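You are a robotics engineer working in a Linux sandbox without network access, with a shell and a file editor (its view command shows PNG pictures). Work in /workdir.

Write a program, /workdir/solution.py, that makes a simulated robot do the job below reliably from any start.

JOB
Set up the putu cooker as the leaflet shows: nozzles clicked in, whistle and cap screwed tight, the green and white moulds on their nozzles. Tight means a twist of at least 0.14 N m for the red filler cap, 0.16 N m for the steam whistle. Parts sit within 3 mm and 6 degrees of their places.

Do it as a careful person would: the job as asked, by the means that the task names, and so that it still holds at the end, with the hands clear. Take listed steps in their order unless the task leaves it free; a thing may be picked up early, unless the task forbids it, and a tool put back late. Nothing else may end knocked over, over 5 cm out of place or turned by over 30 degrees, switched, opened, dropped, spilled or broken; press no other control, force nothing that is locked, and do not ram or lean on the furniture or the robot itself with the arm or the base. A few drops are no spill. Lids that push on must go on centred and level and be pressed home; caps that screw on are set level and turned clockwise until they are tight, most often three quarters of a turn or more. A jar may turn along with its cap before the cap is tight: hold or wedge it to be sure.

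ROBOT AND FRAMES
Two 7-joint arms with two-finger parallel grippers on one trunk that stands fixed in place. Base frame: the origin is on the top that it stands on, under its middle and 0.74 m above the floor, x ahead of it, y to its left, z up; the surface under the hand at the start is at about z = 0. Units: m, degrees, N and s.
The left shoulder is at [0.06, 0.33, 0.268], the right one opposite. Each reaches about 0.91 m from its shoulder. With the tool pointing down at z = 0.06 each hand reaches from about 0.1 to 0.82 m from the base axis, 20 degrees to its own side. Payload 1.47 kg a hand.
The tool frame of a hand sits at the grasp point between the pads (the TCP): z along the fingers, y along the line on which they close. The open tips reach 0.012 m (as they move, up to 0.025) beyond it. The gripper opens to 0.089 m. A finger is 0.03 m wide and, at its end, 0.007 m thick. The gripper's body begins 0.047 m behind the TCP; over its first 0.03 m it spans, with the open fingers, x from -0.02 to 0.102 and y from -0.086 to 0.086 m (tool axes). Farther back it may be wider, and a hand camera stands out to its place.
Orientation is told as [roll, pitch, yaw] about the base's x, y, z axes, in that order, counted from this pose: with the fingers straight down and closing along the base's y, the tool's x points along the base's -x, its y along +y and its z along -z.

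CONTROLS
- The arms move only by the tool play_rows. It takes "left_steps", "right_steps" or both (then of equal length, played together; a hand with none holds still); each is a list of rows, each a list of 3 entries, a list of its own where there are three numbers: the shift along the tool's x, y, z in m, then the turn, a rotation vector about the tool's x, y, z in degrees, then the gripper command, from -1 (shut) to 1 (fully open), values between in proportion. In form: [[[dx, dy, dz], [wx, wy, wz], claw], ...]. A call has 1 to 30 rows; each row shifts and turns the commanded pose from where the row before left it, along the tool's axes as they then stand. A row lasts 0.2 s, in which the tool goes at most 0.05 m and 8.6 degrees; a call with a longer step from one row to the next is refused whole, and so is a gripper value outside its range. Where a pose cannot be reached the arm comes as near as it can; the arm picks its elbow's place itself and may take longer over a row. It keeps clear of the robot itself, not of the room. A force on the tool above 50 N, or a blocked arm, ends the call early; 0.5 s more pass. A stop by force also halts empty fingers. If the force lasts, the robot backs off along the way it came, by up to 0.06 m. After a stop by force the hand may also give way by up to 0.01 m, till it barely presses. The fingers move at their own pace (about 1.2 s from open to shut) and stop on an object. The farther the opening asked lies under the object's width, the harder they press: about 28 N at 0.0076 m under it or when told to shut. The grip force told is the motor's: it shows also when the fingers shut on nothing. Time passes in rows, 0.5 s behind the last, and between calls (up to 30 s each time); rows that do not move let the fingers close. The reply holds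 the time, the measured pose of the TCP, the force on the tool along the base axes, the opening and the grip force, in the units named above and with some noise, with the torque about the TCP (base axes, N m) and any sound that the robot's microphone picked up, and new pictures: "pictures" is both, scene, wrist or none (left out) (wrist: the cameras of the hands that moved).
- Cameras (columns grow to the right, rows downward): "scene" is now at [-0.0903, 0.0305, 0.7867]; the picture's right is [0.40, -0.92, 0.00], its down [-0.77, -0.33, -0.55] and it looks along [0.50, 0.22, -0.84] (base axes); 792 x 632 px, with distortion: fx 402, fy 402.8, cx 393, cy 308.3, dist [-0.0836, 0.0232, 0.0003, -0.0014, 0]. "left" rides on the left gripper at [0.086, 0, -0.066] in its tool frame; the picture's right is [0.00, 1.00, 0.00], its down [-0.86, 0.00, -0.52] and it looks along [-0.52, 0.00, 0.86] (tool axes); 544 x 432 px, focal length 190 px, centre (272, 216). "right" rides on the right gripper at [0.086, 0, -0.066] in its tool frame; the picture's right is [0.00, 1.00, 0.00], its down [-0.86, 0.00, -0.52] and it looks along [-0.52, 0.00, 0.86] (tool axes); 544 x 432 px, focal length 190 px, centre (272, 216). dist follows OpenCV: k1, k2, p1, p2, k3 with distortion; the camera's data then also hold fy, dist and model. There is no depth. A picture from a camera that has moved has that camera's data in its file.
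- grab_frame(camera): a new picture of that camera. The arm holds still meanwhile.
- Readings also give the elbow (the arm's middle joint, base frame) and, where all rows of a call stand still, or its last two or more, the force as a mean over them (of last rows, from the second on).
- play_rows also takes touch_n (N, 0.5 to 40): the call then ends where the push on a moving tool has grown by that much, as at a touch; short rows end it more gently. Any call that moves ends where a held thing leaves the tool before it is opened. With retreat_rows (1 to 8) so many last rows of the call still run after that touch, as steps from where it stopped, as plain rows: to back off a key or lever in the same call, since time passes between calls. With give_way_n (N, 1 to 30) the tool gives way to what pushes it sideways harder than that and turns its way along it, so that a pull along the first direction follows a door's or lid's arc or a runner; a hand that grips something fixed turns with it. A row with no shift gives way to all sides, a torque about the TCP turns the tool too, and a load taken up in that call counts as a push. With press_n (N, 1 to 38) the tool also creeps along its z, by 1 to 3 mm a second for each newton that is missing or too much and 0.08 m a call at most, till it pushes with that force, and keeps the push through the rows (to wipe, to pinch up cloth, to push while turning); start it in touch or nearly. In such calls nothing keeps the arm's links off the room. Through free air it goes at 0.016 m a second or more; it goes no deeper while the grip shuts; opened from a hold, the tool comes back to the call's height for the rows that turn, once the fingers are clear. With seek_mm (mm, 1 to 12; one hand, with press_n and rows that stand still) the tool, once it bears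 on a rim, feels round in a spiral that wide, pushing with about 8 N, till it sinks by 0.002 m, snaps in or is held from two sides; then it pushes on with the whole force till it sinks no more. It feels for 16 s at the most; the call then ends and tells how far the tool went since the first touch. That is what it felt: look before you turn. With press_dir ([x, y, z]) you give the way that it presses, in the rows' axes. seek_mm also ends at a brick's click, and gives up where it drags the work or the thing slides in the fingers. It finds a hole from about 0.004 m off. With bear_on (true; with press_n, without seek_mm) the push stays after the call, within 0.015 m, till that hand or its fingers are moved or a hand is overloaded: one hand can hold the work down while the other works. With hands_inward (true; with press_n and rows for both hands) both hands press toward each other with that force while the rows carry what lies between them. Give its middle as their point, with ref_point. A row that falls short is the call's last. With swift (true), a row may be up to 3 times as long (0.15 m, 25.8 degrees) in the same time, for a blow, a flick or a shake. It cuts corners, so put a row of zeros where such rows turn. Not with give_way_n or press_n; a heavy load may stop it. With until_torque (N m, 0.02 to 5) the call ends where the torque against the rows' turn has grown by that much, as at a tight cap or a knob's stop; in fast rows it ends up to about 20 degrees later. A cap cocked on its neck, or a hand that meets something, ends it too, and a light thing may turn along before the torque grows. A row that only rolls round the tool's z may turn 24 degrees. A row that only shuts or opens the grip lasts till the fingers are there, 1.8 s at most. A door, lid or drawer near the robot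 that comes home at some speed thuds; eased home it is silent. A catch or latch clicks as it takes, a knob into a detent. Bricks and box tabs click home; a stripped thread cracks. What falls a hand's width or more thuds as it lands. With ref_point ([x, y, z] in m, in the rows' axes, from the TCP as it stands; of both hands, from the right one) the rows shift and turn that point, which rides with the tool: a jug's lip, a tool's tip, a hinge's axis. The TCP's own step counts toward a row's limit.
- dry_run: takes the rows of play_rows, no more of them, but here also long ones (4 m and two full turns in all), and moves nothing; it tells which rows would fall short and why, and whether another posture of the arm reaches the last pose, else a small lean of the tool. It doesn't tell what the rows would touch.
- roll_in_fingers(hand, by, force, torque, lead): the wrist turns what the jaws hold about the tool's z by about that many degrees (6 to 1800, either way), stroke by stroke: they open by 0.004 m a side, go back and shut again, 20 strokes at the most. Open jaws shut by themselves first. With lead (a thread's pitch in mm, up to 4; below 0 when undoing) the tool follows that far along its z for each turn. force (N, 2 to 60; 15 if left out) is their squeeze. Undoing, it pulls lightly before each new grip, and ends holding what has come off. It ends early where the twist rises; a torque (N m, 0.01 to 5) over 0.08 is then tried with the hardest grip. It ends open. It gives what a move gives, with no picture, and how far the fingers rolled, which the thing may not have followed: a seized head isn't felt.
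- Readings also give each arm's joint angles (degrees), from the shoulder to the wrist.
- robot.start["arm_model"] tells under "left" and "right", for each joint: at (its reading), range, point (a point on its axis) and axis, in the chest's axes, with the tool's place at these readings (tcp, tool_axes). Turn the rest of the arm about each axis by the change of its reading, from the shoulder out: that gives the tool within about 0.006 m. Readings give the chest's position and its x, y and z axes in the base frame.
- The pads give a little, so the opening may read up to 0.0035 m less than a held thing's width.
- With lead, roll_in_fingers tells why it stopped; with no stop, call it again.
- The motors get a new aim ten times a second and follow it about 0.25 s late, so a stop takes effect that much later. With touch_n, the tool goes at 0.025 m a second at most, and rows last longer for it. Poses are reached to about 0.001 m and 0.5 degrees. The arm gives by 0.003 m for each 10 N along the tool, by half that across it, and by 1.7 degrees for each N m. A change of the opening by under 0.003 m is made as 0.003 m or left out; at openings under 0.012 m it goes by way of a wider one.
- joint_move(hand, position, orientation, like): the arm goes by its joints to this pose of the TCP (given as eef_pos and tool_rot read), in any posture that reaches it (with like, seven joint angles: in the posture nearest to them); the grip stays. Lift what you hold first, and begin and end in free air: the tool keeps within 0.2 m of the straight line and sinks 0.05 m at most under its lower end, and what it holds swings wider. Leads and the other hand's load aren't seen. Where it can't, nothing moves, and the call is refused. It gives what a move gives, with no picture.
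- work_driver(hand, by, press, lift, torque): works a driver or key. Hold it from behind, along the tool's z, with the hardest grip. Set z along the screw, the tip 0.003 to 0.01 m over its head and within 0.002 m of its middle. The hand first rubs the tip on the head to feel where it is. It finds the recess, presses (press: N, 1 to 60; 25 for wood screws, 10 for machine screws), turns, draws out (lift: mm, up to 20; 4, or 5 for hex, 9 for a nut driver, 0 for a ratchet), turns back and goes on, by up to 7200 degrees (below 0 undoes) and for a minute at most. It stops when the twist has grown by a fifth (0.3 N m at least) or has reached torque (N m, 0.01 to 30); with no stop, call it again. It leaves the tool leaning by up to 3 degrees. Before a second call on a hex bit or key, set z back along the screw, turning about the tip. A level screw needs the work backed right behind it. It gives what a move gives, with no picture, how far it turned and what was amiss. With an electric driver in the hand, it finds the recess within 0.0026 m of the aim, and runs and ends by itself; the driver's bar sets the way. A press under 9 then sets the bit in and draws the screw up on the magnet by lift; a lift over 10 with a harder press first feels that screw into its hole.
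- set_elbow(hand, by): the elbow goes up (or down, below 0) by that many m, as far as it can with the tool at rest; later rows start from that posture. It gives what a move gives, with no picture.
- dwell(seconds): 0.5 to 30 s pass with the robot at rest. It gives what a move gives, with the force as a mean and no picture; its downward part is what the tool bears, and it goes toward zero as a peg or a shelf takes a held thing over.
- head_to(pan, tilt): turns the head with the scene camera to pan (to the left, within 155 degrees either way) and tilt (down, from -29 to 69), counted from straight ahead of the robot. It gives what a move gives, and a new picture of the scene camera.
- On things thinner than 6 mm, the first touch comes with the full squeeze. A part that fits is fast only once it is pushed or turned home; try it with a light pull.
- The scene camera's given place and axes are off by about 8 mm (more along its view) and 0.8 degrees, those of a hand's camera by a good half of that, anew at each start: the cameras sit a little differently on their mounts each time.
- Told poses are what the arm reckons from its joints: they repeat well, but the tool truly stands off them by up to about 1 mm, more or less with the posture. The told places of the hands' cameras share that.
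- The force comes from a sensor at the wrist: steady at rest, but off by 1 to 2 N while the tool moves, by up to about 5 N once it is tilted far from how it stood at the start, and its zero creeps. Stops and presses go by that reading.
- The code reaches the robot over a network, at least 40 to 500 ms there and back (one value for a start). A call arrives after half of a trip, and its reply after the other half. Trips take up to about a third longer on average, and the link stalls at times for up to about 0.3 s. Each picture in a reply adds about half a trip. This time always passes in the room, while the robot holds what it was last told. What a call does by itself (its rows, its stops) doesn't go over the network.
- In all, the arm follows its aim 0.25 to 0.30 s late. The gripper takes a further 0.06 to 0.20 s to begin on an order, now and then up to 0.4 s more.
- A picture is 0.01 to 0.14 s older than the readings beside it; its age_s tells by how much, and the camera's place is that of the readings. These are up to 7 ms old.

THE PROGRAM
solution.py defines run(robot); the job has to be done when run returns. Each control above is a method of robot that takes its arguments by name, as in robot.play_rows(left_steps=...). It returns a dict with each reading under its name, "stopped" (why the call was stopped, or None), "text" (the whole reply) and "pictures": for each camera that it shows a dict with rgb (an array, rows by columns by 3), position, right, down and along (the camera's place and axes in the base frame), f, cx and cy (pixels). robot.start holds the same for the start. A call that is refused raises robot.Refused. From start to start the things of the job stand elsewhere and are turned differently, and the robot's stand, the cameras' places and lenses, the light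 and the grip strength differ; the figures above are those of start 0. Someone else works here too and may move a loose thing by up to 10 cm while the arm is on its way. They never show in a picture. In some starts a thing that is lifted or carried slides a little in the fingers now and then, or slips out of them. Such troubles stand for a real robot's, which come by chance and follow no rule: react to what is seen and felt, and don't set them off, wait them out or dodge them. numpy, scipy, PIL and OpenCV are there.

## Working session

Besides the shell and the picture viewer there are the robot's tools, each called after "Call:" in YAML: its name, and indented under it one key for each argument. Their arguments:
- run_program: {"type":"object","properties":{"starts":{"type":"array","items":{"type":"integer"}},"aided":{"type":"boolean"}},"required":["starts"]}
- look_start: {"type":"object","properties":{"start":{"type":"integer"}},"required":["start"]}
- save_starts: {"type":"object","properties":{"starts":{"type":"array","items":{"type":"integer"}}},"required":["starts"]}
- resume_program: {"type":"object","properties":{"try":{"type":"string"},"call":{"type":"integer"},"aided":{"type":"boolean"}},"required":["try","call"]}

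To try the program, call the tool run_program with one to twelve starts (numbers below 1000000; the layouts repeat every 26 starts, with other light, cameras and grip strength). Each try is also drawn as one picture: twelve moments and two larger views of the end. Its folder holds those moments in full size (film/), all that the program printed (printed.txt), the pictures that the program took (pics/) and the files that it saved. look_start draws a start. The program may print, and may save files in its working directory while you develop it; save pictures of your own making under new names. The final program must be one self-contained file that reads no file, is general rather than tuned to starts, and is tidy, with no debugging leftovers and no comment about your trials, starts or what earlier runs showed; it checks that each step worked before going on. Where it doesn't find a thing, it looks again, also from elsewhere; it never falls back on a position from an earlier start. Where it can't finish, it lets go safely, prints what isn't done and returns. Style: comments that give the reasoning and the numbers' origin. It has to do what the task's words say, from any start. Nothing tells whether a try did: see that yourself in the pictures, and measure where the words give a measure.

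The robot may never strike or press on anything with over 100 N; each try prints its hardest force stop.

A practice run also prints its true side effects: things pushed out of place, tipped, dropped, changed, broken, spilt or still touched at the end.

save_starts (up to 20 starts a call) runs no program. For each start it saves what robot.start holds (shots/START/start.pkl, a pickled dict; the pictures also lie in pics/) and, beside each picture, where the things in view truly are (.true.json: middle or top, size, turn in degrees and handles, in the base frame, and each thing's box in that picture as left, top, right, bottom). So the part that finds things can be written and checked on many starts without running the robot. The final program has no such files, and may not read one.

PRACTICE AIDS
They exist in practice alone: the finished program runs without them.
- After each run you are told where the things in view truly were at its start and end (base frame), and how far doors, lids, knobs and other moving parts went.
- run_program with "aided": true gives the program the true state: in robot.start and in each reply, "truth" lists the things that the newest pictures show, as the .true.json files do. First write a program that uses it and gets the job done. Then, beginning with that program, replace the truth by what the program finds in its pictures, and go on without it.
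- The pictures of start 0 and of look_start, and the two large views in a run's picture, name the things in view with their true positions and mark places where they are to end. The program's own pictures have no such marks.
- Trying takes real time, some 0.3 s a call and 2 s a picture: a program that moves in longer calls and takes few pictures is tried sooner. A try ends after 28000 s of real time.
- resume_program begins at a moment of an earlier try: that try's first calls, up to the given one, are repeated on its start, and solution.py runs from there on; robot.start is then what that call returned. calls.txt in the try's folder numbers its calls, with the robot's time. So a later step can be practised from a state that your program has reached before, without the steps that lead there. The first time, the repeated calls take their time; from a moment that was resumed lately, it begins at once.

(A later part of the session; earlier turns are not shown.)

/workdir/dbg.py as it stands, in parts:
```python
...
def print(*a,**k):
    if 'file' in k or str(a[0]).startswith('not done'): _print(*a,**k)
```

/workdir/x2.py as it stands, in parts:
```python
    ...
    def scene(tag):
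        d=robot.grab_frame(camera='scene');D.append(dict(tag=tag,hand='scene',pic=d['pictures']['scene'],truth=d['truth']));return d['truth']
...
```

```bash
cd /workdir && cat src/i_job.py
```

```text
# ---------------------------------------------------------------- the job

LEAD_MM = {"cap": 3., "whistle": 1.4}       # how far each sinks in a turn
TORQUE = .25        # N m: half as much again as the 0.16 that the job asks for
# The push that sets a part on. A nozzle's stem is tight in its socket; the boiler slides at 5 to 10 N sideways.
PUSH = {"cap": 5, "whistle": 5, "nozzle": 15, "mould": 5}
# Where to try a part that meets the rim, in steps of about its play: twice by sight, then beside
# that. The pads fix its place across the jaws, so most of the tries lie along them.
PECKS = [np.zeros(2)] + sorted(lattice(range(-4, 5), range(-1, 2)), key=lambda step: math.hypot(step[0], 2.2 * step[1]))
PLAY = {"cap": .0012, "whistle": .001, "nozzle": .0015, "mould": .003}


class Job:
    """The state of the work, and its steps."""

    def __init__(self, robot):
        self.arms = [Arm(robot, hand) for hand in ("left", "right")]
        self.room = Room([arm.chain.shoulder for arm in self.arms])
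        self.arm = None                 # the arm at work
        self.grip = self.taken = None   # how it holds its part, and the stance in which it took it
        self.lost = None                # a part that has left the fingers, as it was last held
        self.missed = []                # the parts that it has tried to take since it last took one
        self.fast = []                  # the stations whose part has been tightened or pressed home
        # The head looks at the middle of the work. Till the shelves are seen, keep to 0.15 beyond that.
        head = robot.start["pictures"]["scene"]
        eye, along = np.array(head["position"]), np.array(head["along"])
        self.middle = self.last_seen = eye - along * eye[2] / along[2]
        self.room.back = self.middle[0] + .15

    def look(self, *where, **how):
        return look(self.room, self.arm, *where, **how)

    def use(self, *points):
        """Work with the arm that reaches all of these points best; the other one gets out of its way.

        An arm works at ease up to 0.6 from its shoulder and from 0.3 beyond the other's; then
        there is no cause to change.
        """
        def strain(pair):
            own, other = ([math.dist(p[:2], arm.chain.shoulder[:2]) for p in points] for arm in pair)
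            return max(0, max(own) - .6, 2 * (.3 - min(other))) - .03 * (pair[0] is self.arm)

        arm, idle = min(self.arms, self.arms[::-1], key=strain)
        if arm is not self.arm:
            park(self.room, idle)
            self.arm = arm
        if self.room.boiler and not arm.calibrated:
            self.calibrate()

    # ------------------------------------------------------------ finding things

    def calibrate(self):
        """Calibrate the hand camera on the boiler. False if that can't be seen where it was thought to be."""
        views = self.look(self.room.boiler.p + .1 * UP, .16, 5)
        found = calibrate(views, self.room.boiler, self.room.fitted) if len(views) >= 3 else None
        if found:
            (self.arm.mount, self.room.boiler), self.arm.calibrated = found, True
        return bool(found)

    def overview(self, offsets):
        """Views from 0.45 away of places along the top; each takes in about 0.4 to all sides."""
        return [view for dy in offsets for view in self.look(self.middle + [0, dy, 0], .45, 2)]

    def find_boiler(self, views=()):
        """Find the boiler wherever it is."""
        before = self.room.boiler
        for offsets in ((), (0,), (.3, -.3)):
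            views = [*views, *self.overview(offsets)]
            for self.room.boiler in boiler_guesses(views, self.room.fitted)[:2]:
                if self.calibrate():
                    return
            self.room.boiler = before
        raise Setback("the boiler isn't to be seen")

    def survey(self):
        """Find the boiler, the shelves, the board, the tray and, roughly, the parts."""
        room = self.room
        self.use(self.middle)
        views = self.overview((.22, -.22))
        room.board = find_board(views, self.middle, .45, range(0, 180, 3))
        if room.board:
            room.back, room.shelf = find_shelf(views, room.board) or (room.back, None)
        self.find_boiler(views)
        for view in views:
            view.mount(self.arm.mount)
        notice(room, views, self.middle, np.array([.3, .6]))
        room.tray = find_tray(room.loose)
        if room.board:
            views = self.look(room.board.p, .28, 4)
            room.board = find_board(views, room.board.p, .02, room.board.yaw + np.arange(-4, 4.1, .5)) or room.board
            notice(room, views, room.board.p, .22)
        return True

    def track(self, views):
        """Bring the boiler's pose up to date from these views, or else seek it. False if it had to be sought."""
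        pose = track_boiler(views, self.room.boiler, self.room.fitted, self.arm.held)
        if pose:
            self.room.boiler = pose
        elif not self.calibrate():
            self.find_boiler()
        return bool(pose)

    def search(self, wanted):
        """Look over the top, first where a part was last seen, till the test wanted() holds."""
        room = self.room
        places = lattice([room.back - .14, room.back - .40], room.boiler.p[1] + np.linspace(-.6, .6, 5), [0])
        places = sorted(places, key=lambda place: np.linalg.norm(place - self.last_seen))
        for place in [self.last_seen * [1, 1, 0]] + places:
            self.use(place)
            notice(room, self.look(place + room.ground(place) * UP, .28, 4), place, .2)
            if wanted():
                return
        raise Setback("it isn't to be seen anywhere on the top")

    def find(self, station):
        """A loose part for the station, just seen from close by; and those views."""
        room = self.room

        def candidates():
            return [part for part in room.loose if part.kind == station.kind and part.dough in (station.dough, "")]

        def trouble(part):
            """First any that is in the way on the lid; then those that are surely right, stand up, and are near."""
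            return (3 * (part.centre[2] < LID_Z) + 2 * (part.dough != station.dough) + .4 * (part.tilt > 60)
                    + math.dist(part.foot, room.boiler.p) + room.doubt * room.dice.random() / 2)

        if self.lost:
            # Even if there is another one to go on with, this one may lie in the way.
            count, self.last_seen, self.lost = len(candidates()), self.lost.centre, None
            self.search(lambda: len(candidates()) > count)
        for _ in range(4):
            if not candidates():
                self.search(candidates)
            part = min(candidates(), key=trouble)
            self.use(part.foot, station.moved(room.boiler).foot)
            self.last_seen = part.centre
            views = self.look(part.centre, .2 if part.kind == "mould" else .16, 3, 30)
            if part.kind == "mould" and part.tilt > 45:
                # Only its ends tell which is the top, and which dough it holds.
                views += [view for end in (-1, 1) for view in self.look(part.centre, .2, 1, face=end * part.axis)]
            if len(views) < 2:
                room.forget(part)
            seen = [other for other in notice(room, views, part.centre, .13) if other.name == station.name]
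            nearest = min(seen, key=lambda other: math.dist(other.centre, part.centre), default=None)
            if nearest and math.dist(nearest.centre, part.centre) < .03:
                return nearest, views
        raise Setback("it doesn't stay in sight")

    # ------------------------------------------------------------ taking and putting down

    def pick_up(self, station):
        """Take a part for the station. One that is hard to get at, or was missed twice, is brought out first."""
        part, views = self.find(station)
        room, arm = self.room, self.arm
        misses = sum(map(part.same, self.missed)) % 4
        self.missed.append(part)
        plan = (misses < 2 and plan_pick(room, arm, part, station)) or (misses < 3 and plan_rough_pick(room, arm, part))
        if not plan:
            return self.push_clear(part)
        grip, stance = plan
        self.come_over(stance, grip.width + SPARE)
        # The last look comes as late as can be: someone may have moved the part meanwhile.
        view = arm.view()
        fit, score, _ = refit(room, part, views + [view])
        still_there = agreement(fit, view, room.hidden(view, fit.centre, fit.kind, fit))
        if score < .4 or (still_there is not None and still_there < .4):
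            raise Setback("it is no longer where it was")
        pose = aligned(stance.pose, grip.held, fit)
        self.go_in(pose)
        arm.grip(0)
        if not (.01 if grip.rough else grip.width - .003) < arm.width < grip.width + .003:
            self.let_go(grip.width, -RUN_UP * pose.R[:, 2])
            raise Setback("the fingers didn't close on it as they should")
        self.grip, self.taken = replace(grip, width=arm.width) if grip.rough else grip, Stance(pose, arm.joints)
        arm.held, arm.heard, self.missed = grip.held, "", []
        room.forget(part)
        self.carry(arm.aim.shifted(-RUN_UP * pose.R[:, 2] if grip.rough else .05 * UP), .01)

    def push_clear(self, part):
        """Push a part out of a place where the fingers can't get round it, with too little force to move the boiler."""
        room, arm = self.room, self.arm
        plan = plan_push(room, arm, part)
        if not plan:
            raise Setback("there is no way to get at it")
        stance, way = plan
        self.come_over(stance, SPARE)
        self.go_in(stance.pose)
        arm.shift(way, .005, touch_n=4)
        room.forget(part)
        room.loose.append(part.centred(np.append((arm.pose.p + .02 * unit(way))[:2], part.centre[2]), part.axis))
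        arm.shift(-RUN_UP * stance.pose.R[:, 2], .015)

    def come_over(self, stance, opening):
        """Bring the fingers to where they can go straight in."""
        self.arm.grip(opening)
        travel(self.room, self.arm, stance.posture(self.arm.chain, -RUN_UP * stance.pose.R[:, 2]))

    def go_in(self, pose):
        """Go to a pose round a part, feeling for anything in the way."""
        arm = self.arm
        start = pose.shifted(-RUN_UP * pose.R[:, 2])
        # The force reads 1 to 2 N off in motion; a stop from that doesn't come twice.
        if not (arm.line(start) and (arm.line(pose, .005, touch_n=3) or arm.line(pose, .002, touch_n=4))):
            arm.line(start)
            raise Setback("the fingers met something")

    def let_go(self, width, way=.06 * UP):
        self.arm.grip(width + SPARE)
        self.arm.held = None
        self.arm.shift(way, .015)

    def holding(self):
        """Whether the part is still between the fingers. If they hold it by another place, it has to be put down."""
        arm = self.arm
        if arm.held and (abs(arm.width - self.grip.width) > .004 or "left the tool" in (arm.stopped or "")):
            arm.settle()
            if arm.width < .002:
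                self.lost, arm.held = arm.held.moved(arm.pose), None
            else:
                self.grip = replace(self.grip, width=arm.width, rough=True)
        return bool(arm.held)

    def carry(self, target, step, **options):
        """Go straight with the part in hand. False if the move was stopped."""
        arrived = self.arm.line(target, step, **options)
        if not self.holding():
            raise Setback("it slipped out of the fingers")
        return arrived

    def deliver(self, station, by_sight=True):
        """Take the part in hand to its station, or put it down where it can be taken better."""
        room, arm = self.room, self.arm
        if self.grip.rough:
            return self.lay_aside()
        grip = replace(self.grip, held=arm.held)
        cost, fitting, relay = plan_places(room, arm, [grip], arm.held.moved(arm.pose), station)
        if not np.isfinite(cost[0]):
            return self.lay_aside()
        if cost[0] < fitting.least[0]:
            return self.put_down(relay.stance(0))
        height = RIM_Z[station.kind] + .03 - REST_Z[station.kind]
        travel(room, arm, fitting.stance(0).posture(arm.chain, height * UP))
        if self.sight() or not by_sight:
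            return self.set_on(station)
        self.track(self.look(room.boiler.p + .1 * UP, .2, 2))
        return self.deliver(station, by_sight=False)

    def lay_aside(self):
        """Put down what is in the hand as it lay when it was taken."""
        if self.holding():
            self.put_down(plan_rough_place(self.room, self.arm, self.grip, self.taken))
        return True

    def put_down(self, stance):
        arm = self.arm
        travel(self.room, arm, stance.posture(arm.chain, .04 * UP))
        self.carry(stance.pose.shifted(-.008 * UP), .003, touch_n=3)
        part = arm.held.moved(arm.pose)
        self.let_go(self.grip.width)
        self.room.loose.append(part)

    # ------------------------------------------------------------ fitting

    def sight(self, foot_z=None):
        """Measure the part in the hand and the boiler in one picture, so that the camera's errors cancel.

        One view tells little about the part's height, so that is taken from a touch if there was
        one. False if the boiler's marks don't show where they were.
        """
        arm = self.arm
        view, part = arm.view(), arm.held.moved(arm.pose)
        hidden = self.room.hidden(view, part.centre, part.kind)
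        fit = fit_held(part.at_height(foot_z or part.foot[2]), view, hidden, height_known=bool(foot_z))
        arm.held = fit.moved(arm.pose.inverse())
        return self.confirm_boiler(view)

    def confirm_boiler(self, view):
        """Refine the boiler's pose from a view in which the hand hides much of it. False if it isn't borne out."""
        pose, counts = fit_boiler([view], self.room.boiler, self.room.fitted, self.arm.held)
        near = len(counts) >= 2 and sum(counts) >= 50 and math.dist(pose.p, self.room.boiler.p) < .003
        if near:
            self.room.boiler = pose
        return near

    def foot_z(self):
        return self.arm.held.moved(self.arm.pose).foot[2]

    def set_on(self, station):
        """Lower the part onto its station; where it meets the rim, lift it and try beside."""
        room, arm, kind = self.room, self.arm, station.kind
        rim, rest = RIM_Z[kind], REST_Z[kind]
        for count, peck in enumerate(PECKS):
            part = station.at_height(rest).moved(room.boiler)
            home = aligned(arm.aim, arm.held, part).shifted(level_axes(arm.aim)[:, :2] @ peck * PLAY[kind])
            if self.grip.rough or room.clearance(home.p[None], home.R[None], arm.width, without=part)[0] < 0:
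                self.carry(arm.aim.shifted(.03 * UP), .01)
                raise Setback("as it now sits in the fingers, the hand has no room")
            self.carry(home.shifted((max(self.foot_z(), rim + .006) - rest) * UP), .003)
            if self.carry(home.shifted(-.006 * UP), .004, touch_n=3):
                break       # it has met nothing, so it must have turned in the fingers
            if self.foot_z() > rest + .001:
                self.carry(home.shifted(-.006 * UP), .001, touch_n=PUSH[kind])
            if self.foot_z() < (rim + rest) / 2:
                room.fitted.append(station.at_height(rest))
                return self.let_go(self.grip.width)
            if count == 0:
                self.sight(rim if abs(self.foot_z() - rim) < .003 else None)
            # High enough to come free even if it has slid, and is in after all.
            self.carry(arm.aim.shifted((rim - rest) * UP), .004)
        else:
            if kind == "cap":
                # Its outline doesn't tell which way up it is, and it may have turned over in a fall.
                arm.held = arm.held.centred(arm.held.centre, -arm.held.axis)
        self.carry(arm.aim.shifted(.03 * UP), .01)
        self.grip = replace(self.grip, rough=True)
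        raise Setback("it doesn't go onto its station")

    def inspect(self, station):
        """The height of the part on a station. If it is not there, or stands askew, it counts as loose again."""
        room = self.room
        believed = next(part for part in room.fitted if part.same(station))
        self.use(station.moved(room.boiler).foot)
        views = self.look(believed.moved(room.boiler).centre, .17, 2, 30)
        if not self.track(views):
            raise Setback("the boiler didn't show where it was")
        part = believed.moved(room.boiler)
        hidden = [room.hidden(view, part.centre, part.kind, part) for view in views]
        fit = fit_part(part, views, hidden, slack=(.002, .002, .02, 0, 0, 0))
        dough = dough_at(fit, views, hidden) if part.kind == "mould" else ""
        room.fitted.remove(believed)
        stands = (support(fit, views, hidden)[0] > .4 and math.dist(fit.foot[:2], part.foot[:2]) < .004
                  and dough in (part.dough, ""))
        if not (stands or station in self.fast):
            self.last_seen = part.centre
            room.loose.append(replace(part, dough=dough))
            raise Setback("it doesn't stand on its station")
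        room.fitted.append(station.at_height(fit.foot[2]) if stands else believed)
        if not stands:
            self.fast.remove(station)
            raise Setback("it doesn't show on its station")
        return fit.foot[2]

    def screw_down(self, station, height):
        """Turn the cap or the whistle clockwise till it is tight, in strokes for which the hand has room.

        Binding can end a stroke too, so a stop counts only if a new grip can't turn it on by more
        than the give of the pads and the wrist, which is some 25 degrees.
        """
        room, arm, kind, grip = self.room, self.arm, station.kind, FASTENING[station.kind]
        stance = plan_strokes(room, arm, grip, station.at_height(height).moved(room.boiler))
        self.come_over(stance, grip.width + SPARE)
        self.confirm_boiler(arm.view())
        start = aligned(stance.pose, grip.held, station.at_height(height).moved(room.boiler))
        self.go_in(start)
        stops = 0
        # The whistle, with the finer thread, takes a little over three turns.
        for _ in range(5 * 360 // STROKE):
            rolled, twisted = arm.roll(by=STROKE, force=30, torque=TORQUE, lead=LEAD_MM[kind])
            stops = twisted * (1 + stops * (rolled < 35))
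            if stops == 2 or (arm.stopped and not twisted):
                break
            height = max(height - LEAD_MM[kind] / 1000 * rolled / 360, SEAT_Z[kind])
            arm.line(aligned(start, grip.held, station.at_height(height).moved(room.boiler)))
        why = arm.stopped
        self.let_go(grip.width, RUN_UP * UP)
        room.fitted[-1] = station.at_height(height)
        if stops < 2:
            raise Setback(f"it didn't get tight ({why})")
        self.fast.append(station)

    def press_home(self, station, height):
        """Press a nozzle harder and harder till it clicks, with the fingertips flat on its flange.

        That also sets it level; between the pads it would follow any side load and end askew.
        """
        room, arm, grip = self.room, self.arm, FASTENING["nozzle"]
        options = Options(room, arm, [grip], [station.moved(room.boiler)], True)
        if not np.isfinite(options.least[0]):
            raise Setback("there is no way to press it")
        self.come_over(options.stance(0), grip.width)
        self.confirm_boiler(arm.view())
        home = aligned(options.stance(0).pose, grip.held, station.moved(room.boiler))
        self.go_in(home.shifted((height + .004 - SEAT_Z["nozzle"]) * UP))
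        for force in (20, 30, 39):
            arm.line(home.shifted(-.02 * UP), .001, touch_n=force)
            # Until it clicks it stands 3 mm higher or more; a click that was heard allows for more doubt.
            proud = grip.held.moved(arm.pose).foot[2] - SEAT_Z["nozzle"]
            clicked = "snap" in arm.heard and proud < .003
            if clicked:
                break
        arm.shift(RUN_UP * UP, .015)
        if not (clicked or abs(proud) < .002):
            raise Setback("it didn't click home")
        room.fitted[-1] = station
        self.fast.append(station)

    def advance(self, station):
        """Take the next step for a station. True once its part is seen to be home."""
        if self.holding():
            self.deliver(station)
        elif not any(part.same(station) for part in self.room.fitted):
            self.pick_up(station)
        else:
            height = self.inspect(station)
            if height < station.foot[2] + .002 and (station in self.fast or station.kind == "mould"):
                self.room.fitted[-1] = station
                return True
            self.fast = [other for other in self.fast if other is not station]
            if station.kind in LEAD_MM:
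                self.screw_down(station, height)
            elif station.kind == "nozzle":
                self.press_home(station, height)
            else:
                self.room.loose.append(self.room.fitted.pop().moved(self.room.boiler))
        return False

    def withdraw(self):
        park(self.room, self.arm or self.arms[0])
        return True

    def persist(self, what, step, patience):
        """Repeat a step till it returns True, a little differently after each setback; patience limits those.

        A refused call, or a fit that breaks down on an odd picture, is a setback like any other.
        After every fourth one the camera is calibrated anew.
        """
        self.room.doubt = setbacks = 0
        for _ in range(3 * patience):
            try:
                if step():
                    return True
            except (Setback, self.arms[0].robot.Refused, ValueError, cv2.error) as setback:
                print(f"{what}: {setback}")
                setbacks += 1
                self.room.doubt = min(.3 * setbacks, 1.5)
                if setbacks == patience:
                    break
                if setbacks % 4 == 0 and self.arm:
                    self.arm.calibrated = False
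        return False

    def install(self, station):
        """Work at a station till its part is home. That takes four steps if all goes well."""
        if self.persist(station.name, lambda: self.advance(station), 12):
            return True
        self.persist("laying it aside", self.lay_aside, 3)
        return False


def run(robot):
    job, done = Job(robot), dict.fromkeys(STATIONS, False)
    nozzles, moulds = STATIONS[2:6], STATIONS[6:]
    if job.persist("looking round", job.survey, 3):
        for station in STATIONS[:6]:
            done[station] = job.install(station)
        # The moulds only stand on their nozzles, so a second round makes sure that they still do.
        for nozzle, mould in 2 * list(zip(nozzles, moulds)):
            done[mould] = done[nozzle] and job.install(mould)
    job.persist("withdrawing", job.withdraw, 3)
    for station in STATIONS:
        if not done[station]:
            print(f"not done: the {station.name} at {station.foot[:2]} from the boiler's middle")
```

```bash
cd /workdir && cat src/e_arm.py src/g_survey.py; cat t42.py t46.py
```

```text
# ---------------------------------------------------------------- the arms

class Chain:
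    """An arm's kinematics from robot.start["arm_model"], for many postures at once."""

    def __init__(self, start, hand):
        model = start["arm_model"][hand]
        chest = Pose(np.array(start["chest position"]), np.array(start["chest axes"]).T)
        self.rest = np.array(model["at"])
        self.low, self.high = np.array(model["range"]).T
        self.points = chest.apply(model["point"])
        self.axes = unit(np.array(model["axis"]) @ chest.R.T)
        tool_axes = Rotation.from_matrix(np.transpose(model["tool_axes"])).as_matrix()
        self.tool = chest @ Pose(np.array(model["tcp"]), tool_axes)
        self.shoulder = self.points[0]

    def forward(self, joints):
        """For rows of joint angles: the TCP, the tool's axes, and each joint's point and axis."""
        R, shift = np.tile(np.eye(3), (len(joints), 1, 1)), np.zeros((len(joints), 3))
        points, axes = [], []
        for point, axis, angle in zip(self.points, self.axes, np.radians(joints - self.rest).T):
            points.append(R @ point + shift)
            axes.append(R @ axis)
            R = R @ Rotation.from_rotvec(np.outer(angle, axis)).as_matrix()
            shift = points[-1] - R @ point
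        return R @ self.tool.p + shift, R @ self.tool.R, np.stack(points, 1), np.stack(axes, 1)

    def pose(self, joints):
        p, R = self.forward(joints[None])[:2]
        return Pose(p[0], R[0])

    def raised(self, joints, height):
        """The tool down, about 0.3 out and at this height (0.25 to 0.37); turned as these joints are."""
        bend = (.37 - height) * 180
        if abs(joints[4]) > 120 and joints[5] < 0:
            return np.array([joints[0], -35, joints[2], 128 + bend / 2, joints[4], -80 + bend / 2, joints[6]])
        return np.array([joints[0], -35, 0, 124 + bend, 0, 91 - bend, joints[6]])

    def seeds(self, p, R, flipped):
        """Postures from which to solve for rows of tool poses.

        Within 0.23 of its shoulder the arm can point the tool down only with the forearm rolled
        over. That roll ends at 175 degrees, so the elbow then swings aside a little.
        """
        wrist = p - .25 * R[:, :, 2] - self.shoulder
        joints = np.tile([-48., -28, 33, 159, -158, -46, 0] if flipped else [0., -35, 0, 124, 0, 91, 0], (len(p), 1))
        joints[:, 0] += np.degrees(np.arctan2(wrist[:, 1], wrist[:, 0])) * self.axes[0, 2]
        now = self.forward(joints)[1]
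        roll = np.arctan2((R[:, :, 0] * now[:, :, 1]).sum(1), (R[:, :, 0] * now[:, :, 0]).sum(1))
        joints[:, 6] = np.degrees(roll) * np.sign(self.axes[6] @ self.tool.R[:, 2])
        return joints

    def solve(self, p, R, seeds):
        """Joint angles for rows of tool poses, near the seeds and with their third joint; NaN where there are none.

        Damped Newton steps; a turn of 1 rad counts as 0.25 m. The angles keep 3 degrees from
        their stops, so that the arm can still make small corrections.
        """
        joints, R = np.array(np.broadcast_to(seeds, (len(p), 7))), np.broadcast_to(R, (len(p), 3, 3))
        free, left = [0, 1, 3, 4, 5, 6], np.flatnonzero(np.isfinite(joints[:, 0]))
        for _ in range(40):
            if not len(left):
                break
            tcp, now, points, axes = self.forward(joints[left])
            twist = Rotation.from_matrix(R[left] @ now.transpose(0, 2, 1)).as_rotvec()
            error = np.hstack([p[left] - tcp, .25 * twist])
            rates = np.concatenate([np.cross(axes, tcp[:, None] - points), .25 * axes], 2)[:, free]
            step = np.degrees(np.linalg.solve(rates @ rates.transpose(0, 2, 1) + 1e-4 * np.eye(6),
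                                              rates @ error[..., None])[..., 0])
            joints[np.ix_(left, free)] += step * np.minimum(1, 20 / (np.abs(step).max(1, keepdims=True) + 1e-9))
            left = left[np.linalg.norm(error, axis=1) > 2e-4]
        joints[left] = np.nan
        joints[:, [0, 6]] = (joints[:, [0, 6]] + 180) % 360 - 180
        joints[~((joints > self.low + 3) & (joints < self.high - 3)).all(1)] = np.nan
        return joints

    def follow(self, joints, p, R):
        """The same for the ends of short straight moves from these postures; NaN where a joint would jump."""
        ends = self.solve(p, R, joints)
        ends[~(np.abs(ends - joints) < 60).all(-1)] = np.nan
        return ends


def grip_command(width):
    return float(np.clip(width / .0445 - 1, -1, 1))


class Arm:
    """One arm with its gripper and camera.

    Rows count from the commanded pose, which the readings don't give, so it is kept here as aim.
    """

    def __init__(self, robot, hand):
        self.robot, self.hand = robot, hand
        self.chain = Chain(robot.start, hand)
        self.mount, self.calibrated = np.zeros(6), False
        self.held = None        # the part between the fingers, in the tool frame
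        self.heard = ""         # the sounds since this was last cleared
        self.note(robot.start)
        self.aim, self.opening = self.pose, self.width

    def note(self, reply):
        def reading(name):
            return np.array(reply[f"{self.hand}_{name}"], float)

        turned = Rotation.from_euler("xyz", reading("tool_rot"), degrees=True).as_matrix()
        self.pose = Pose(reading("eef_pos"), turned @ TOOL_DOWN)
        self.joints, self.force = reading("joint angles"), reading("ft_force")
        self.width = float(reading("gripper_width"))
        self.stopped = reply.get("stopped") or ("out of reach" if "out of reach" in reply.get("text", "") else None)
        self.heard += str(reply.get("heard", ""))

    def rows(self, target, step, swing=8.):
        """Rows from the aim straight to target, each at most step long and swing degrees."""
        twist = Rotation.from_matrix(self.aim.R.T @ target.R).as_rotvec(degrees=True)
        way = target.p - self.aim.p
        count = max(1, math.ceil(np.linalg.norm(way) / step), math.ceil(np.linalg.norm(twist) / swing))
        axes = [self.aim.R @ Rotation.from_rotvec(twist * k / count, degrees=True).as_matrix() for k in range(count)]
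        return [[(way @ R / count).tolist(), (twist / count).tolist(), grip_command(self.opening)] for R in axes]

    def line(self, target, step=.025, **options):
        """Go straight to target. False if the move was stopped on its way."""
        rows = self.rows(target, step)
        for first in range(0, len(rows), 30):
            self.note(self.robot.play_rows(**{f"{self.hand}_steps": rows[first:first + 30]}, **options))
            if self.stopped:
                self.aim = self.pose
                # With an empty hand, that only means that the fingers have come off what they touched.
                return not self.held and "left the tool" in self.stopped and self.line(target, step, **options)
        self.aim = target
        return True

    def shift(self, by, step=.025, **options):
        return self.line(self.aim.shifted(by), step, **options)

    def grip(self, opening):
        """Open or shut the fingers; the row lasts till they are there."""
        self.opening = opening
        self.line(self.aim)

    def swing(self, joints, halvings=3):
        """Go by the joints to this posture. False if the move was stopped on its way.

        With a part in the hand the robot may refuse a long swing, and yet take it in halves.
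        An eighth of a swing is as good as straight.
        """
        target = self.chain.pose(joints)
        try:
            self.note(self.robot.joint_move(hand=self.hand, position=target.p.tolist(),
                                            orientation=target.rpy().tolist(), like=joints.tolist()))
        except self.robot.Refused:
            if not halvings:
                return self.line(target)
            return all(self.swing(leg, halvings - 1) for leg in ((self.joints + joints) / 2, joints))
        self.aim = self.pose if self.stopped else target
        return not self.stopped

    def roll(self, **options):
        """Turn what is between the fingers about the tool's z: how far, and whether the twist rose to its limit."""
        reply = self.robot.roll_in_fingers(hand=self.hand, **options)
        self.note(reply)
        self.aim, self.opening = self.pose, self.width
        return reply.get("fingers rolled", 0), "torque asked for" in (self.stopped or "")

    def settle(self):
        """Give the fingers the time they take to shut, if what they held is gone."""
        self.note(self.robot.dwell(seconds=1.5))

    def view(self):
        picture = self.robot.grab_frame(camera=self.hand)["pictures"][self.hand]
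        return View(picture, self.mount, self.pose, self.width)


# ---------------------------------------------------------------- finding the board and the parts

def flattened(views, images, xs, ys, z):
    """The mean of the views' images on the level z, and how many views show each cell."""
    seen = [view.rectified(image, xs, ys, z) for view, image in zip(views, images)]
    count = sum(known.astype(np.float32) for _, known in seen)
    return sum(values * known for values, known in seen) / np.maximum(count, 1), count


def find_board(views, centre, reach, yaws):
    """The pose of the wooden rectangle with no wood round it, or None."""
    xs, ys = grid_about(centre, reach + .2)
    wood, _ = flattened(views, [view.wood for view in views], xs, ys, BOARD_Z)
    inner = np.round(np.multiply(BOARD_HALF, 2 / CELL)).astype(int)[::-1] | 1
    outer, best = inner + 20, (.45, None)
    for yaw in yaws:
        # Resample so that the board's axes run along the rows and columns.
        R, middle = turn(UP, yaw)[:2, :2], (np.array(wood.shape) - 1) / 2
        warp = np.column_stack([R[::-1, ::-1], (middle - R @ middle)[::-1]])
        turned = cv2.warpAffine(wood, warp, wood.shape[::-1], flags=cv2.INTER_LINEAR | cv2.WARP_INVERSE_MAP)
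        within, around = (cv2.boxFilter(turned, -1, tuple(size), normalize=False) for size in (inner, outer))
        score = within / inner.prod() - (around - within) / (outer.prod() - inner.prod())
        cell = np.unravel_index(score.argmax(), score.shape)
        if score[cell] > best[0]:
            best = score[cell], flat_pose(*([xs[0], ys[0]] + (R @ (cell - middle) + middle) * CELL), yaw)
    if best[1] is None:
        return None

    def paleness(board):
        """The pegs are paler than the board, and stand on one half of it."""
        rims = board.apply(np.vstack([circle(.008, PROFILES["peg"][-1, 1] + BOARD_Z, 12) + [*xy, 0] for xy in PEGS]))
        return sum((sample(view.grey, view.project(rims)) * view.shows(rims)).sum()
                   / max(view.shows(rims).sum(), 1) for view in views)

    return max(best[1], best[1] @ flat_pose(0, 0, 180), key=paleness)


def find_shelf(views, board):
    """An x that lies 12 mm before the shelf behind the board, and a y 5 mm to the right of it; or None.

    Laid flat, wood that stands higher shows farther from the camera, so the nearest wood behind
    the board is the foot of the shelf.
    """
    xs, ys = grid_about(board.p + [.35, -.05, 0], (.2, .4))
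    wood, _ = flattened(views, [view.wood for view in views], xs, ys, 0)
    off_board = Block(board, BOARD_HALF, BOARD_Z).distance(lattice(xs, ys, [0])).reshape(wood.shape) > .025
    solid = cv2.morphologyEx(((wood > .45) & off_board).astype(np.uint8), cv2.MORPH_OPEN, np.ones((5, 5), np.uint8))
    rows = np.flatnonzero(solid.any(1))
    return (xs[rows[0]] - .012, ys[solid[rows[0]:rows[0] + 20].any(0)][0] - .005) if len(rows) else None


def find_tray(parts):
    """The tray's pose from the moulds, which stand in it in a square 0.08 wide; None if they don't."""
    feet = np.array([part.foot[:2] for part in parts if part.kind == "mould" and part.tilt < 10]).reshape(-1, 2)
    for a, b in combinations(feet, 2):
        if abs(math.dist(a, b) - .08 * math.sqrt(2)) < .008:
            return flat_pose(*(a + b) / 2, math.degrees(math.atan2(*(b - a)[::-1])) + 45)
    return None


def dough_at(part, views, hidden):
    """The colour of the dough that the views show at the mould's top; "" if they show none there."""
    disc = part.pose.apply(np.vstack([circle(r, part.height, 12) for r in (.003, .006, .009)]))
    votes = {"": .4}
    for view, mask in zip(views, hidden):
        if unit(view.camera.p - part.top) @ part.axis > .35 and view.shows(disc, mask).all():
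            uv = view.project(disc)
            green = sample(view.green, uv)
            # White dough is about as bright as the top; the mould's open foot is dark or yellow.
            bright = ramp(sample(view.grey, uv) / np.median(view.grey), .6, .9)
            white = bright * (1 - sample(view.brass, uv)) * (1 - green)
            for name, share in (("green", green.mean()), ("white", white.mean())):
                votes[name] = max(votes.get(name, 0), share)
    return max(votes, key=votes.get)


def finished(room, part, views, hidden):
    """A fitted part set exactly upright if it nearly is, with its dough; and its support.

    A part that would float or be sunk into what it lies on has no support.
    """
    score = support(part, views, hidden)[0]
    if part.kind == "mould":
        ends = [part, part.centred(part.centre, -part.axis)]
        ends = [replace(end, dough=dough_at(end, views, hidden)) for end in ends]
        part = max(ends, key=lambda end: (bool(end.dough), end.axis[2] > .5))
        part = replace(part, dough=part.dough or ends[0].dough)
    if part.tilt < 10:
        level = fit_part(part.centred(part.centre, UP), views, hidden, (3, 2), slack=(.02,) * 3 + (0,) * 3)
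        level_score = support(level, views, hidden)[0]
        if level_score > score - .08:
            part, score = level, level_score
    points = part.rings(8)
    gap = np.min([points[..., 2]] + [block.distance(points) for block in room.supports()])
    return part, score if -.008 < gap < .02 else 0.


def refit(room, part, views):
    """A known part, fitted anew; its support and the number of views that show its place."""
    hidden = [room.hidden(view, part.centre, part.kind, part) for view in views]
    count = support(part, views, hidden)[1]
    if count < 2:
        return part, 0., count
    fit, score = finished(room, fit_part(part, views, hidden), views, hidden)
    return replace(fit, dough=fit.dough or part.dough), score, count


def colour_spots(room, views, centre, reach):
    """Places at which all views show a part's colour that no known part explains: (score, point, colour)."""
    xs, ys = (values[::2] for values in grid_about(centre, reach))
    known = [part for part in room.loose + room.pegs() + room.on_boiler() if part.kind not in ("socket", "neck")]
    free = [1 - view.cover(known) for view in views]
    ground = np.zeros(len(xs) * len(ys))
    for block in room.supports():
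        ground[block.distance(lattice(xs, ys, [0])) < 0] = block.height
    spots = []
    for colour, height in product(("red", "yellow"), (.010, .020, .032)):
        points = np.column_stack([lattice(xs, ys), ground + height])
        total = count = 0
        for view, unexplained in zip(views, free):
            image = view.red if colour == "red" else np.maximum(view.brass, view.bamboo)
            shown = view.shows(points, 1 - unexplained)
            total, count = total + sample(image, view.project(points)) * shown, count + shown
        score = np.where((count >= 2) & (points[:, 0] < room.back + .02), total / np.maximum(count + .3, 1), 0)
        score = cv2.blur(score.reshape(len(xs), len(ys)).astype(np.float32), (3, 3))
        peak = ((score >= grown(score, 3)) & (score > .5)).ravel()
        spots += [(value, point, colour) for value, point in zip(score.ravel()[peak], points[peak])]
    return sorted(spots, key=lambda spot: -spot[0])


def identify(room, views, point, colour):
    """The part that best explains a spot of colour, and its support."""
    views = sorted((v for v in views if v.shows(point[None])[0]), key=lambda v: -v.scale(point))[:4]
    ground, best = room.ground(point), (None, 0.)
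    for kind in (kind for kind in SEAT_Z if COLOURS[kind] == colour):
        hidden = [room.hidden(view, point, kind) for view in views]
        levels = ground + np.arange(.014 if kind == "mould" else .004, .043, .003)
        part, _ = match_part(kind, views, hidden, point, .024 if kind == "mould" else .018, levels)
        best = max(best, finished(room, part, views, hidden), key=lambda entry: entry[1])
    return best


def notice(room, views, centre, reach):
    """Bring the list of loose parts up to date within reach of a place. Returns those seen there now."""
    def refit_all(least):
        seen = []
        for part in [p for p in room.loose if (np.abs(p.centre - centre)[:2] < reach).all()]:
            fit, score, count = refit(room, part, views)
            if count >= 2:
                room.loose.remove(part)
            if score > least:
                room.loose.append(fit)
                seen.append(fit)
        return seen

    refit_all(.55)
    tried = []
    for _ in range(16):
        spots = [spot for spot in colour_spots(room, views, centre, reach)
                 if all(np.linalg.norm((spot[1] - point)[:2]) > .015 for point in tried)]
        if not spots:
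            break
        tried.append(spots[0][1])
        part, score = identify(room, views, *spots[0][1:])
        if score > .35 and all(np.linalg.norm(part.centre - other.centre) > .015 for other in room.loose):
            room.loose.append(part)
    # Parts that hide each other fit better now that all of them are known.
    return refit_all(.45)
from t14 import *
def room16():
    room,arms,T=mkroom(16);room.boiler=S.flat_pose(.368,.062,-1.5)
    room.back,room.bay,p,R,axis=pickle.load(open('data/r16.pkl','rb'));room.board=S.Pose(p,R);room.back,room.shelf=.542,.155
    room.fitted=list(S.STATIONS[:5]);room.doubt=.3
    room.parked=[S.Block(S.flat_pose(*arms[1].chain.shoulder[:2],0),(0,0),.6,.13)]
    part=S.Part('nozzle',np.zeros(3),S.UP).centred(np.array([.519,.161,.0155]),axis);room.loose=[part]
    return room,arms,part
def D(pl):
    if pl is None: return None
    st=[x for x in pl if isinstance(x,S.Stance)][0]
    return (round(pl[0].width,3) if isinstance(pl[0],S.Grip) else pl[1].round(2).tolist(),st.pose.R[:,2].round(1).tolist(),st.pose.R[:,1].round(1).tolist())
if __name__=='__main__':
    room,arms,part=room16();arm=arms[0];b0=room.back
    for back in (b0-.005,b0,b0+.005):
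      for n in (5,5):
        room.back=back;room.fitted=list(S.STATIONS[:n])
        print(round(back,3),n,[D(f(room,arm,part)) for f in (lambda *a:S.plan_pick(*a,S.STATIONS[5]),S.plan_rough_pick,S.plan_push)])
from t42 import *
def cases():
    room,arms,part=room16();yield '16',room,arms[0],part,S.STATIONS[5]
    for r,n,sh in (('032_start13',500,.155),('032_start12',1500,.155)):
        job,st=loadjob(r,n);room=job.room;room.doubt=.3;room.shelf=sh
        c=[p for p in room.loose if p.kind==st.kind and p.tilt>60]
        if not c:
            for d in runviews(r)[::-1]:
                c=[S.Part(*p) for p in d['loose'] if p[0]==st.kind and p[2][2]<.5]
                if c: room.loose.append(c[0]);break
        yield r,room,job.arm,c[0],st
if __name__=='__main__':
  for name,room,arm,part,st in cases():
    b=room.boiler
    for d in ((0,0,0),(0,-.035,0),(-.035,0,0),(-.025,-.025,0)):
        room.boiler=b.shifted(np.array(d));print(name,d,[D(f(room,arm,part)) for f in (lambda *a:S.plan_pick(*a,st),S.plan_rough_pick,S.plan_push)])
```

```bash
cd /workdir && ls runs | tail -12; ls runs/035_start16 | head; ls runs/035_start16/pics | head -30; cat t14.py | head -40
```

```text
034_start38
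034_start39
035_start16
035_start17
035_start18
035_start19
035_start20
035_start21
035_start22
035_start23
035_start24
035_start25
calls.txt
film
film.png
pics
printed.txt
solution.py
000_left.json
000_left.png
000_right.json
000_right.png
000_scene.json
000_scene.png
007_left.json
007_left.png
011_left.json
011_left.png
015_left.json
015_left.png
020_left.json
020_left.png
026_left.json
026_left.png
029_left.json
029_left.png
031_left.json
031_left.png
034_left.json
034_left.png
036_left.json
036_left.png
040_left.json
040_left.png
042_left.json
042_left.png
045_left.json
045_left.png
from dev import *
KIND={'steam nozzle':'nozzle','steam whistle':'whistle','red filler cap':'cap'}
def pitch(g): return round(np.degrees(np.arctan2(g.held.axis[0],-g.held.axis[2])))
class FA:
    def __init__(s,st,h): s.chain=S.Chain(st,h);s.hand=h
def rest(kind,xy,tilt,az,z):
    p=S.Part(kind,np.zeros(3),S.UP).centred(np.r_[xy,0.],S.direction(tilt,az));return p.at_height(p.foot[2]+z-p.rings()[...,2].min())
def mkroom(s):
    st=start(s);T=truths(s);arms=[FA(st,h) for h in ('left','right')];room=S.Room([a.chain.shoulder for a in arms])
    g=lambda n:[S.flat_pose(*t['centre'][:2],t['yaw']) for t in T if t['name']==n]
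    room.boiler=g('putu boiler')[0];room.board=(g('nozzle board') or [None])[0];room.back=.55 if s!=8 else .40
    return room,arms,T
if __name__=='__main__':
  for k in S.HOLDS:
    t=time.time();G=S.grips_for(k);print(k,len(G),round(time.time()-t,1),sorted({(g.width,pitch(g)) for g in G}).__len__(),[ (w,min(pitch(g) for g in G if g.width==w),max(pitch(g) for g in G if g.width==w)) for w in {g.width for g in G}])
  rng=np.random.default_rng(1)
  for s in [int(a) for a in sys.argv[1:]] or range(16):
    room,arms,T=mkroom(s);out=[];t0=time.time()
    for t in T:
        k=KIND.get(t['name'])
        if k:
            p=S.Part(k,np.zeros(3),S.UP).centred(np.array(t['centre']),S.direction(t['tilt'],rng.uniform(0,360)));low=min(q[2]-room.ground(q) for q in p.rings().reshape(-1,3));room.loose.append(p.at_height(p.foot[2]-low))
    for stn in S.STATIONS[:6]:
        c=[p for p in room.loose if p.kind==stn.kind]
        if not c: continue
        p=c[0];a=arms[0]
        try:
            g,sta=S.plan_pick(room,a,p,stn);c,fi,re=S.plan_places(room,a,[g],p,stn);rel=c[0]<fi.least[0];pl=(re if rel else fi).stance(0)
            F=lambda q:'F' if abs(q.joints[4])>120 and q.joints[5]<0 else '';L=lambda q:round(S.angle_between(-q.pose.R[:,2],S.UP))
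            if p.tilt>1 or pitch(g): out.append(f"{p.kind[:3]} t{p.tilt:.0f} r{np.linalg.norm((p.centre-a.chain.shoulder)[:2]):.2f} w{g.width*1e3:.0f} p{pitch(g)} l{L(sta)}{F(sta)}/{L(pl)}{F(pl)} c{c[0]:.1f}"+(' RELAY' if rel else ''))
        except S.Setback as e: out.append(f'{p.kind} t{p.tilt:.0f} NONE')
        room.loose.remove(p);room.fitted.append(stn)
    print(s,round(time.time()-t0),' | '.join(out))
```

```bash
cd /workdir && python3 -c "
from PIL import Image
import glob
f=sorted(glob.glob('runs/035_start16/film/*'));print(f)
a=Image.open('runs/035_start16/pics/000_scene.png');print(a.size)
ims=[Image.open(x) for x in f[-2:]];print([i.size for i in ims])
w=sum(i.size[0] for i in ims);m=Image.new('RGB',(w,ims[0].size[1]));x=0
for i in ims: m.paste(i,(x,0));x+=i.size[0]
m.thumbnail((1500,900));m.save('m.png')
"; python3 -c "
import json,glob
for t in json.load(open(glob.glob('/workdir/shots/16/pics/*scene.true.json')[0])) if isinstance(json.load(open(glob.glob('/workdir/shots/16/pics/*scene.true.json')[0])),list) else json.load(open(glob.glob('/workdir/shots/16/pics/*scene.true.json')[0]))['things']: print({k:v for k,v in t.items() if k!='box'})
" | cut -c1-220
```

```text
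['runs/035_start16/film/00_0s.png', 'runs/035_start16/film/01_36s.png', 'runs/035_start16/film/02_106s.png', 'runs/035_start16/film/03_161s.png', 'runs/035_start16/film/04_233s.png', 'runs/035_start16/film/05_344s.png', 'runs/035_start16/film/06_553s.png', 'runs/035_start16/film/07_760s.png', 'runs/035_start16/film/08_940s.png', 'runs/035_start16/film/09_1099s.png', 'runs/035_start16/film/10_1353s.png', 'runs/035_start16/film/11_1571s.png']
(792, 632)
[(640, 400), (640, 400)]
{'name': 'putu boiler', 'centre': [0.368, 0.061, 0.052], 'size': [0.262, 0.17, 0.103], 'yaw': -2.0, 'tilt': 0, 'foot_top_z': [0.0, 0.103]}
{'name': 'bamboo mould of green dough', 'centre': [0.391, -0.179, 0.042], 'size': [0.036, 0.036, 0.074], 'yaw': -110.0, 'tilt': 0, 'foot_top_z': [0.005, 0.079]}
{'name': 'bamboo mould of white dough', 'centre': [0.466, -0.207, 0.042], 'size': [0.036, 0.036, 0.074], 'yaw': -110.0, 'tilt': 0, 'foot_top_z': [0.005, 0.079]}
{'name': 'bamboo mould of white dough', 'centre': [0.439, -0.282, 0.042], 'size': [0.036, 0.036, 0.074], 'yaw': -110.0, 'tilt': 0, 'foot_top_z': [0.005, 0.079]}
{'name': 'bamboo mould of green dough', 'centre': [0.364, -0.254, 0.042], 'size': [0.036, 0.036, 0.074], 'yaw': -110.0, 'tilt': 0, 'foot_top_z': [0.005, 0.079]}
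{'name': 'steam nozzle', 'centre': [0.519, 0.161, 0.015], 'size': [0.04, 0.04, 0.037], 'yaw': -102.0, 'tilt': 124, 'foot_top_z': [-0.015, 0.046]}
{'name': 'steam nozzle', 'centre': [0.311, 0.24, 0.027], 'size': [0.04, 0.04, 0.037], 'yaw': -173.0, 'tilt': 35, 'foot_top_z': [-0.002, 0.055]}
{'name': 'steam nozzle', 'centre': [0.408, 0.332, 0.029], 'size': [0.04, 0.04, 0.037], 'yaw': -122.0, 'tilt': 0, 'foot_top_z': [0.01, 0.047]}
{'name': 'steam nozzle', 'centre': [0.336, 0.435, 0.029], 'size': [0.04, 0.04, 0.037], 'yaw': 171.0, 'tilt': 0, 'foot_top_z': [0.01, 0.047]}
{'name': 'red filler cap', 'centre': [0.236, 0.435, 0.019], 'size': [0.037, 0.037, 0.017], 'yaw': 178.0, 'tilt': 0, 'foot_top_z': [0.01, 0.027]}
{'name': 'steam whistle', 'centre': [0.182, 0.373, 0.021], 'size': [0.027, 0.027, 0.06], 'yaw': -159.0, 'tilt': 96, 'foot_top_z': [0.0, 0.041]}
{'name': 'packed snack box', 'centre': [0.651, 0.3, 0.229], 'size': [0.16, 0.12, 0.055], 'yaw': -90.0, 'tilt': 0, 'foot_top_z': [0.201, 0.256]}
{'name': 'packed snack box', 'centre': [0.661, 0.298, 0.174], 'size': [0.16, 0.12, 0.055], 'yaw': -92.0, 'tilt': 0, 'foot_top_z': [0.146, 0.201]}
{'name': 'nozzle board', 'centre': [0.315, 0.312, 0.012], 'size': [0.25, 0.29, 0.024], 'yaw': -93.0, 'tilt': 0, 'foot_top_z': [0.0, 0.024]}
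{'name': 'leaflet', 'centre': [0.654, -0.132, 0.133], 'size': [0.42, 0.193, 0.265], 'yaw': -89.0, 'tilt': 0, 'foot_top_z': [0.0, 0.265]}
{'name': 'packed snack box', 'centre': [0.654, 0.496, 0.174], 'size': [0.16, 0.12, 0.055], 'yaw': -87.0, 'tilt': 0, 'foot_top_z': [0.146, 0.201]}
```

View /workdir/m.png

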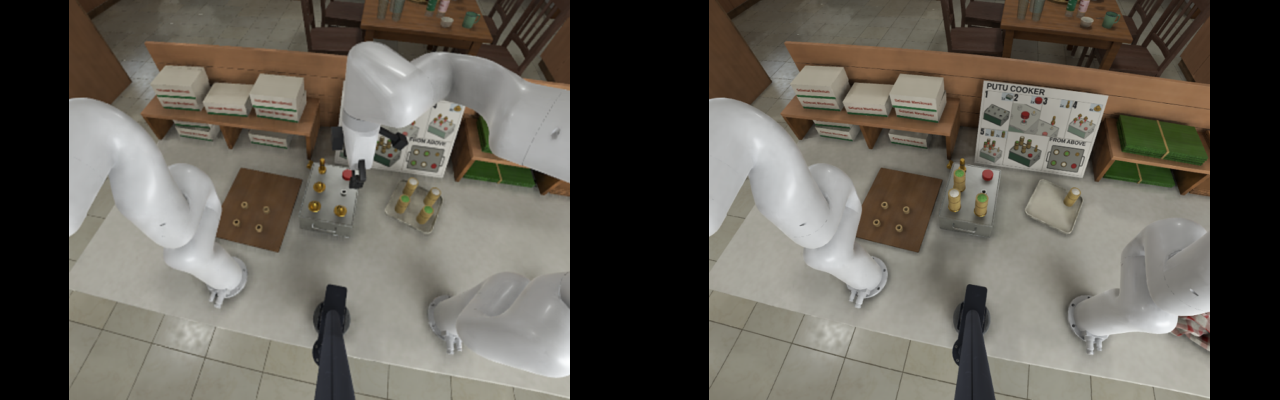

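```bash
cd /workdir && python3 -c "
from PIL import Image
import glob
f=sorted(glob.glob('runs/035_start16/pics/*_left.png'))[1:17]
ims=[Image.open(x) for x in f[0:4]+f[9:13]]
m=Image.new('RGB',(544*4,432*2))
for k,i in enumerate(ims): m.paste(i,(544*(k%4),432*(k//4)))
m.thumbnail((1900,900));m.save('m.png')
"
```

```text
(no output)
```

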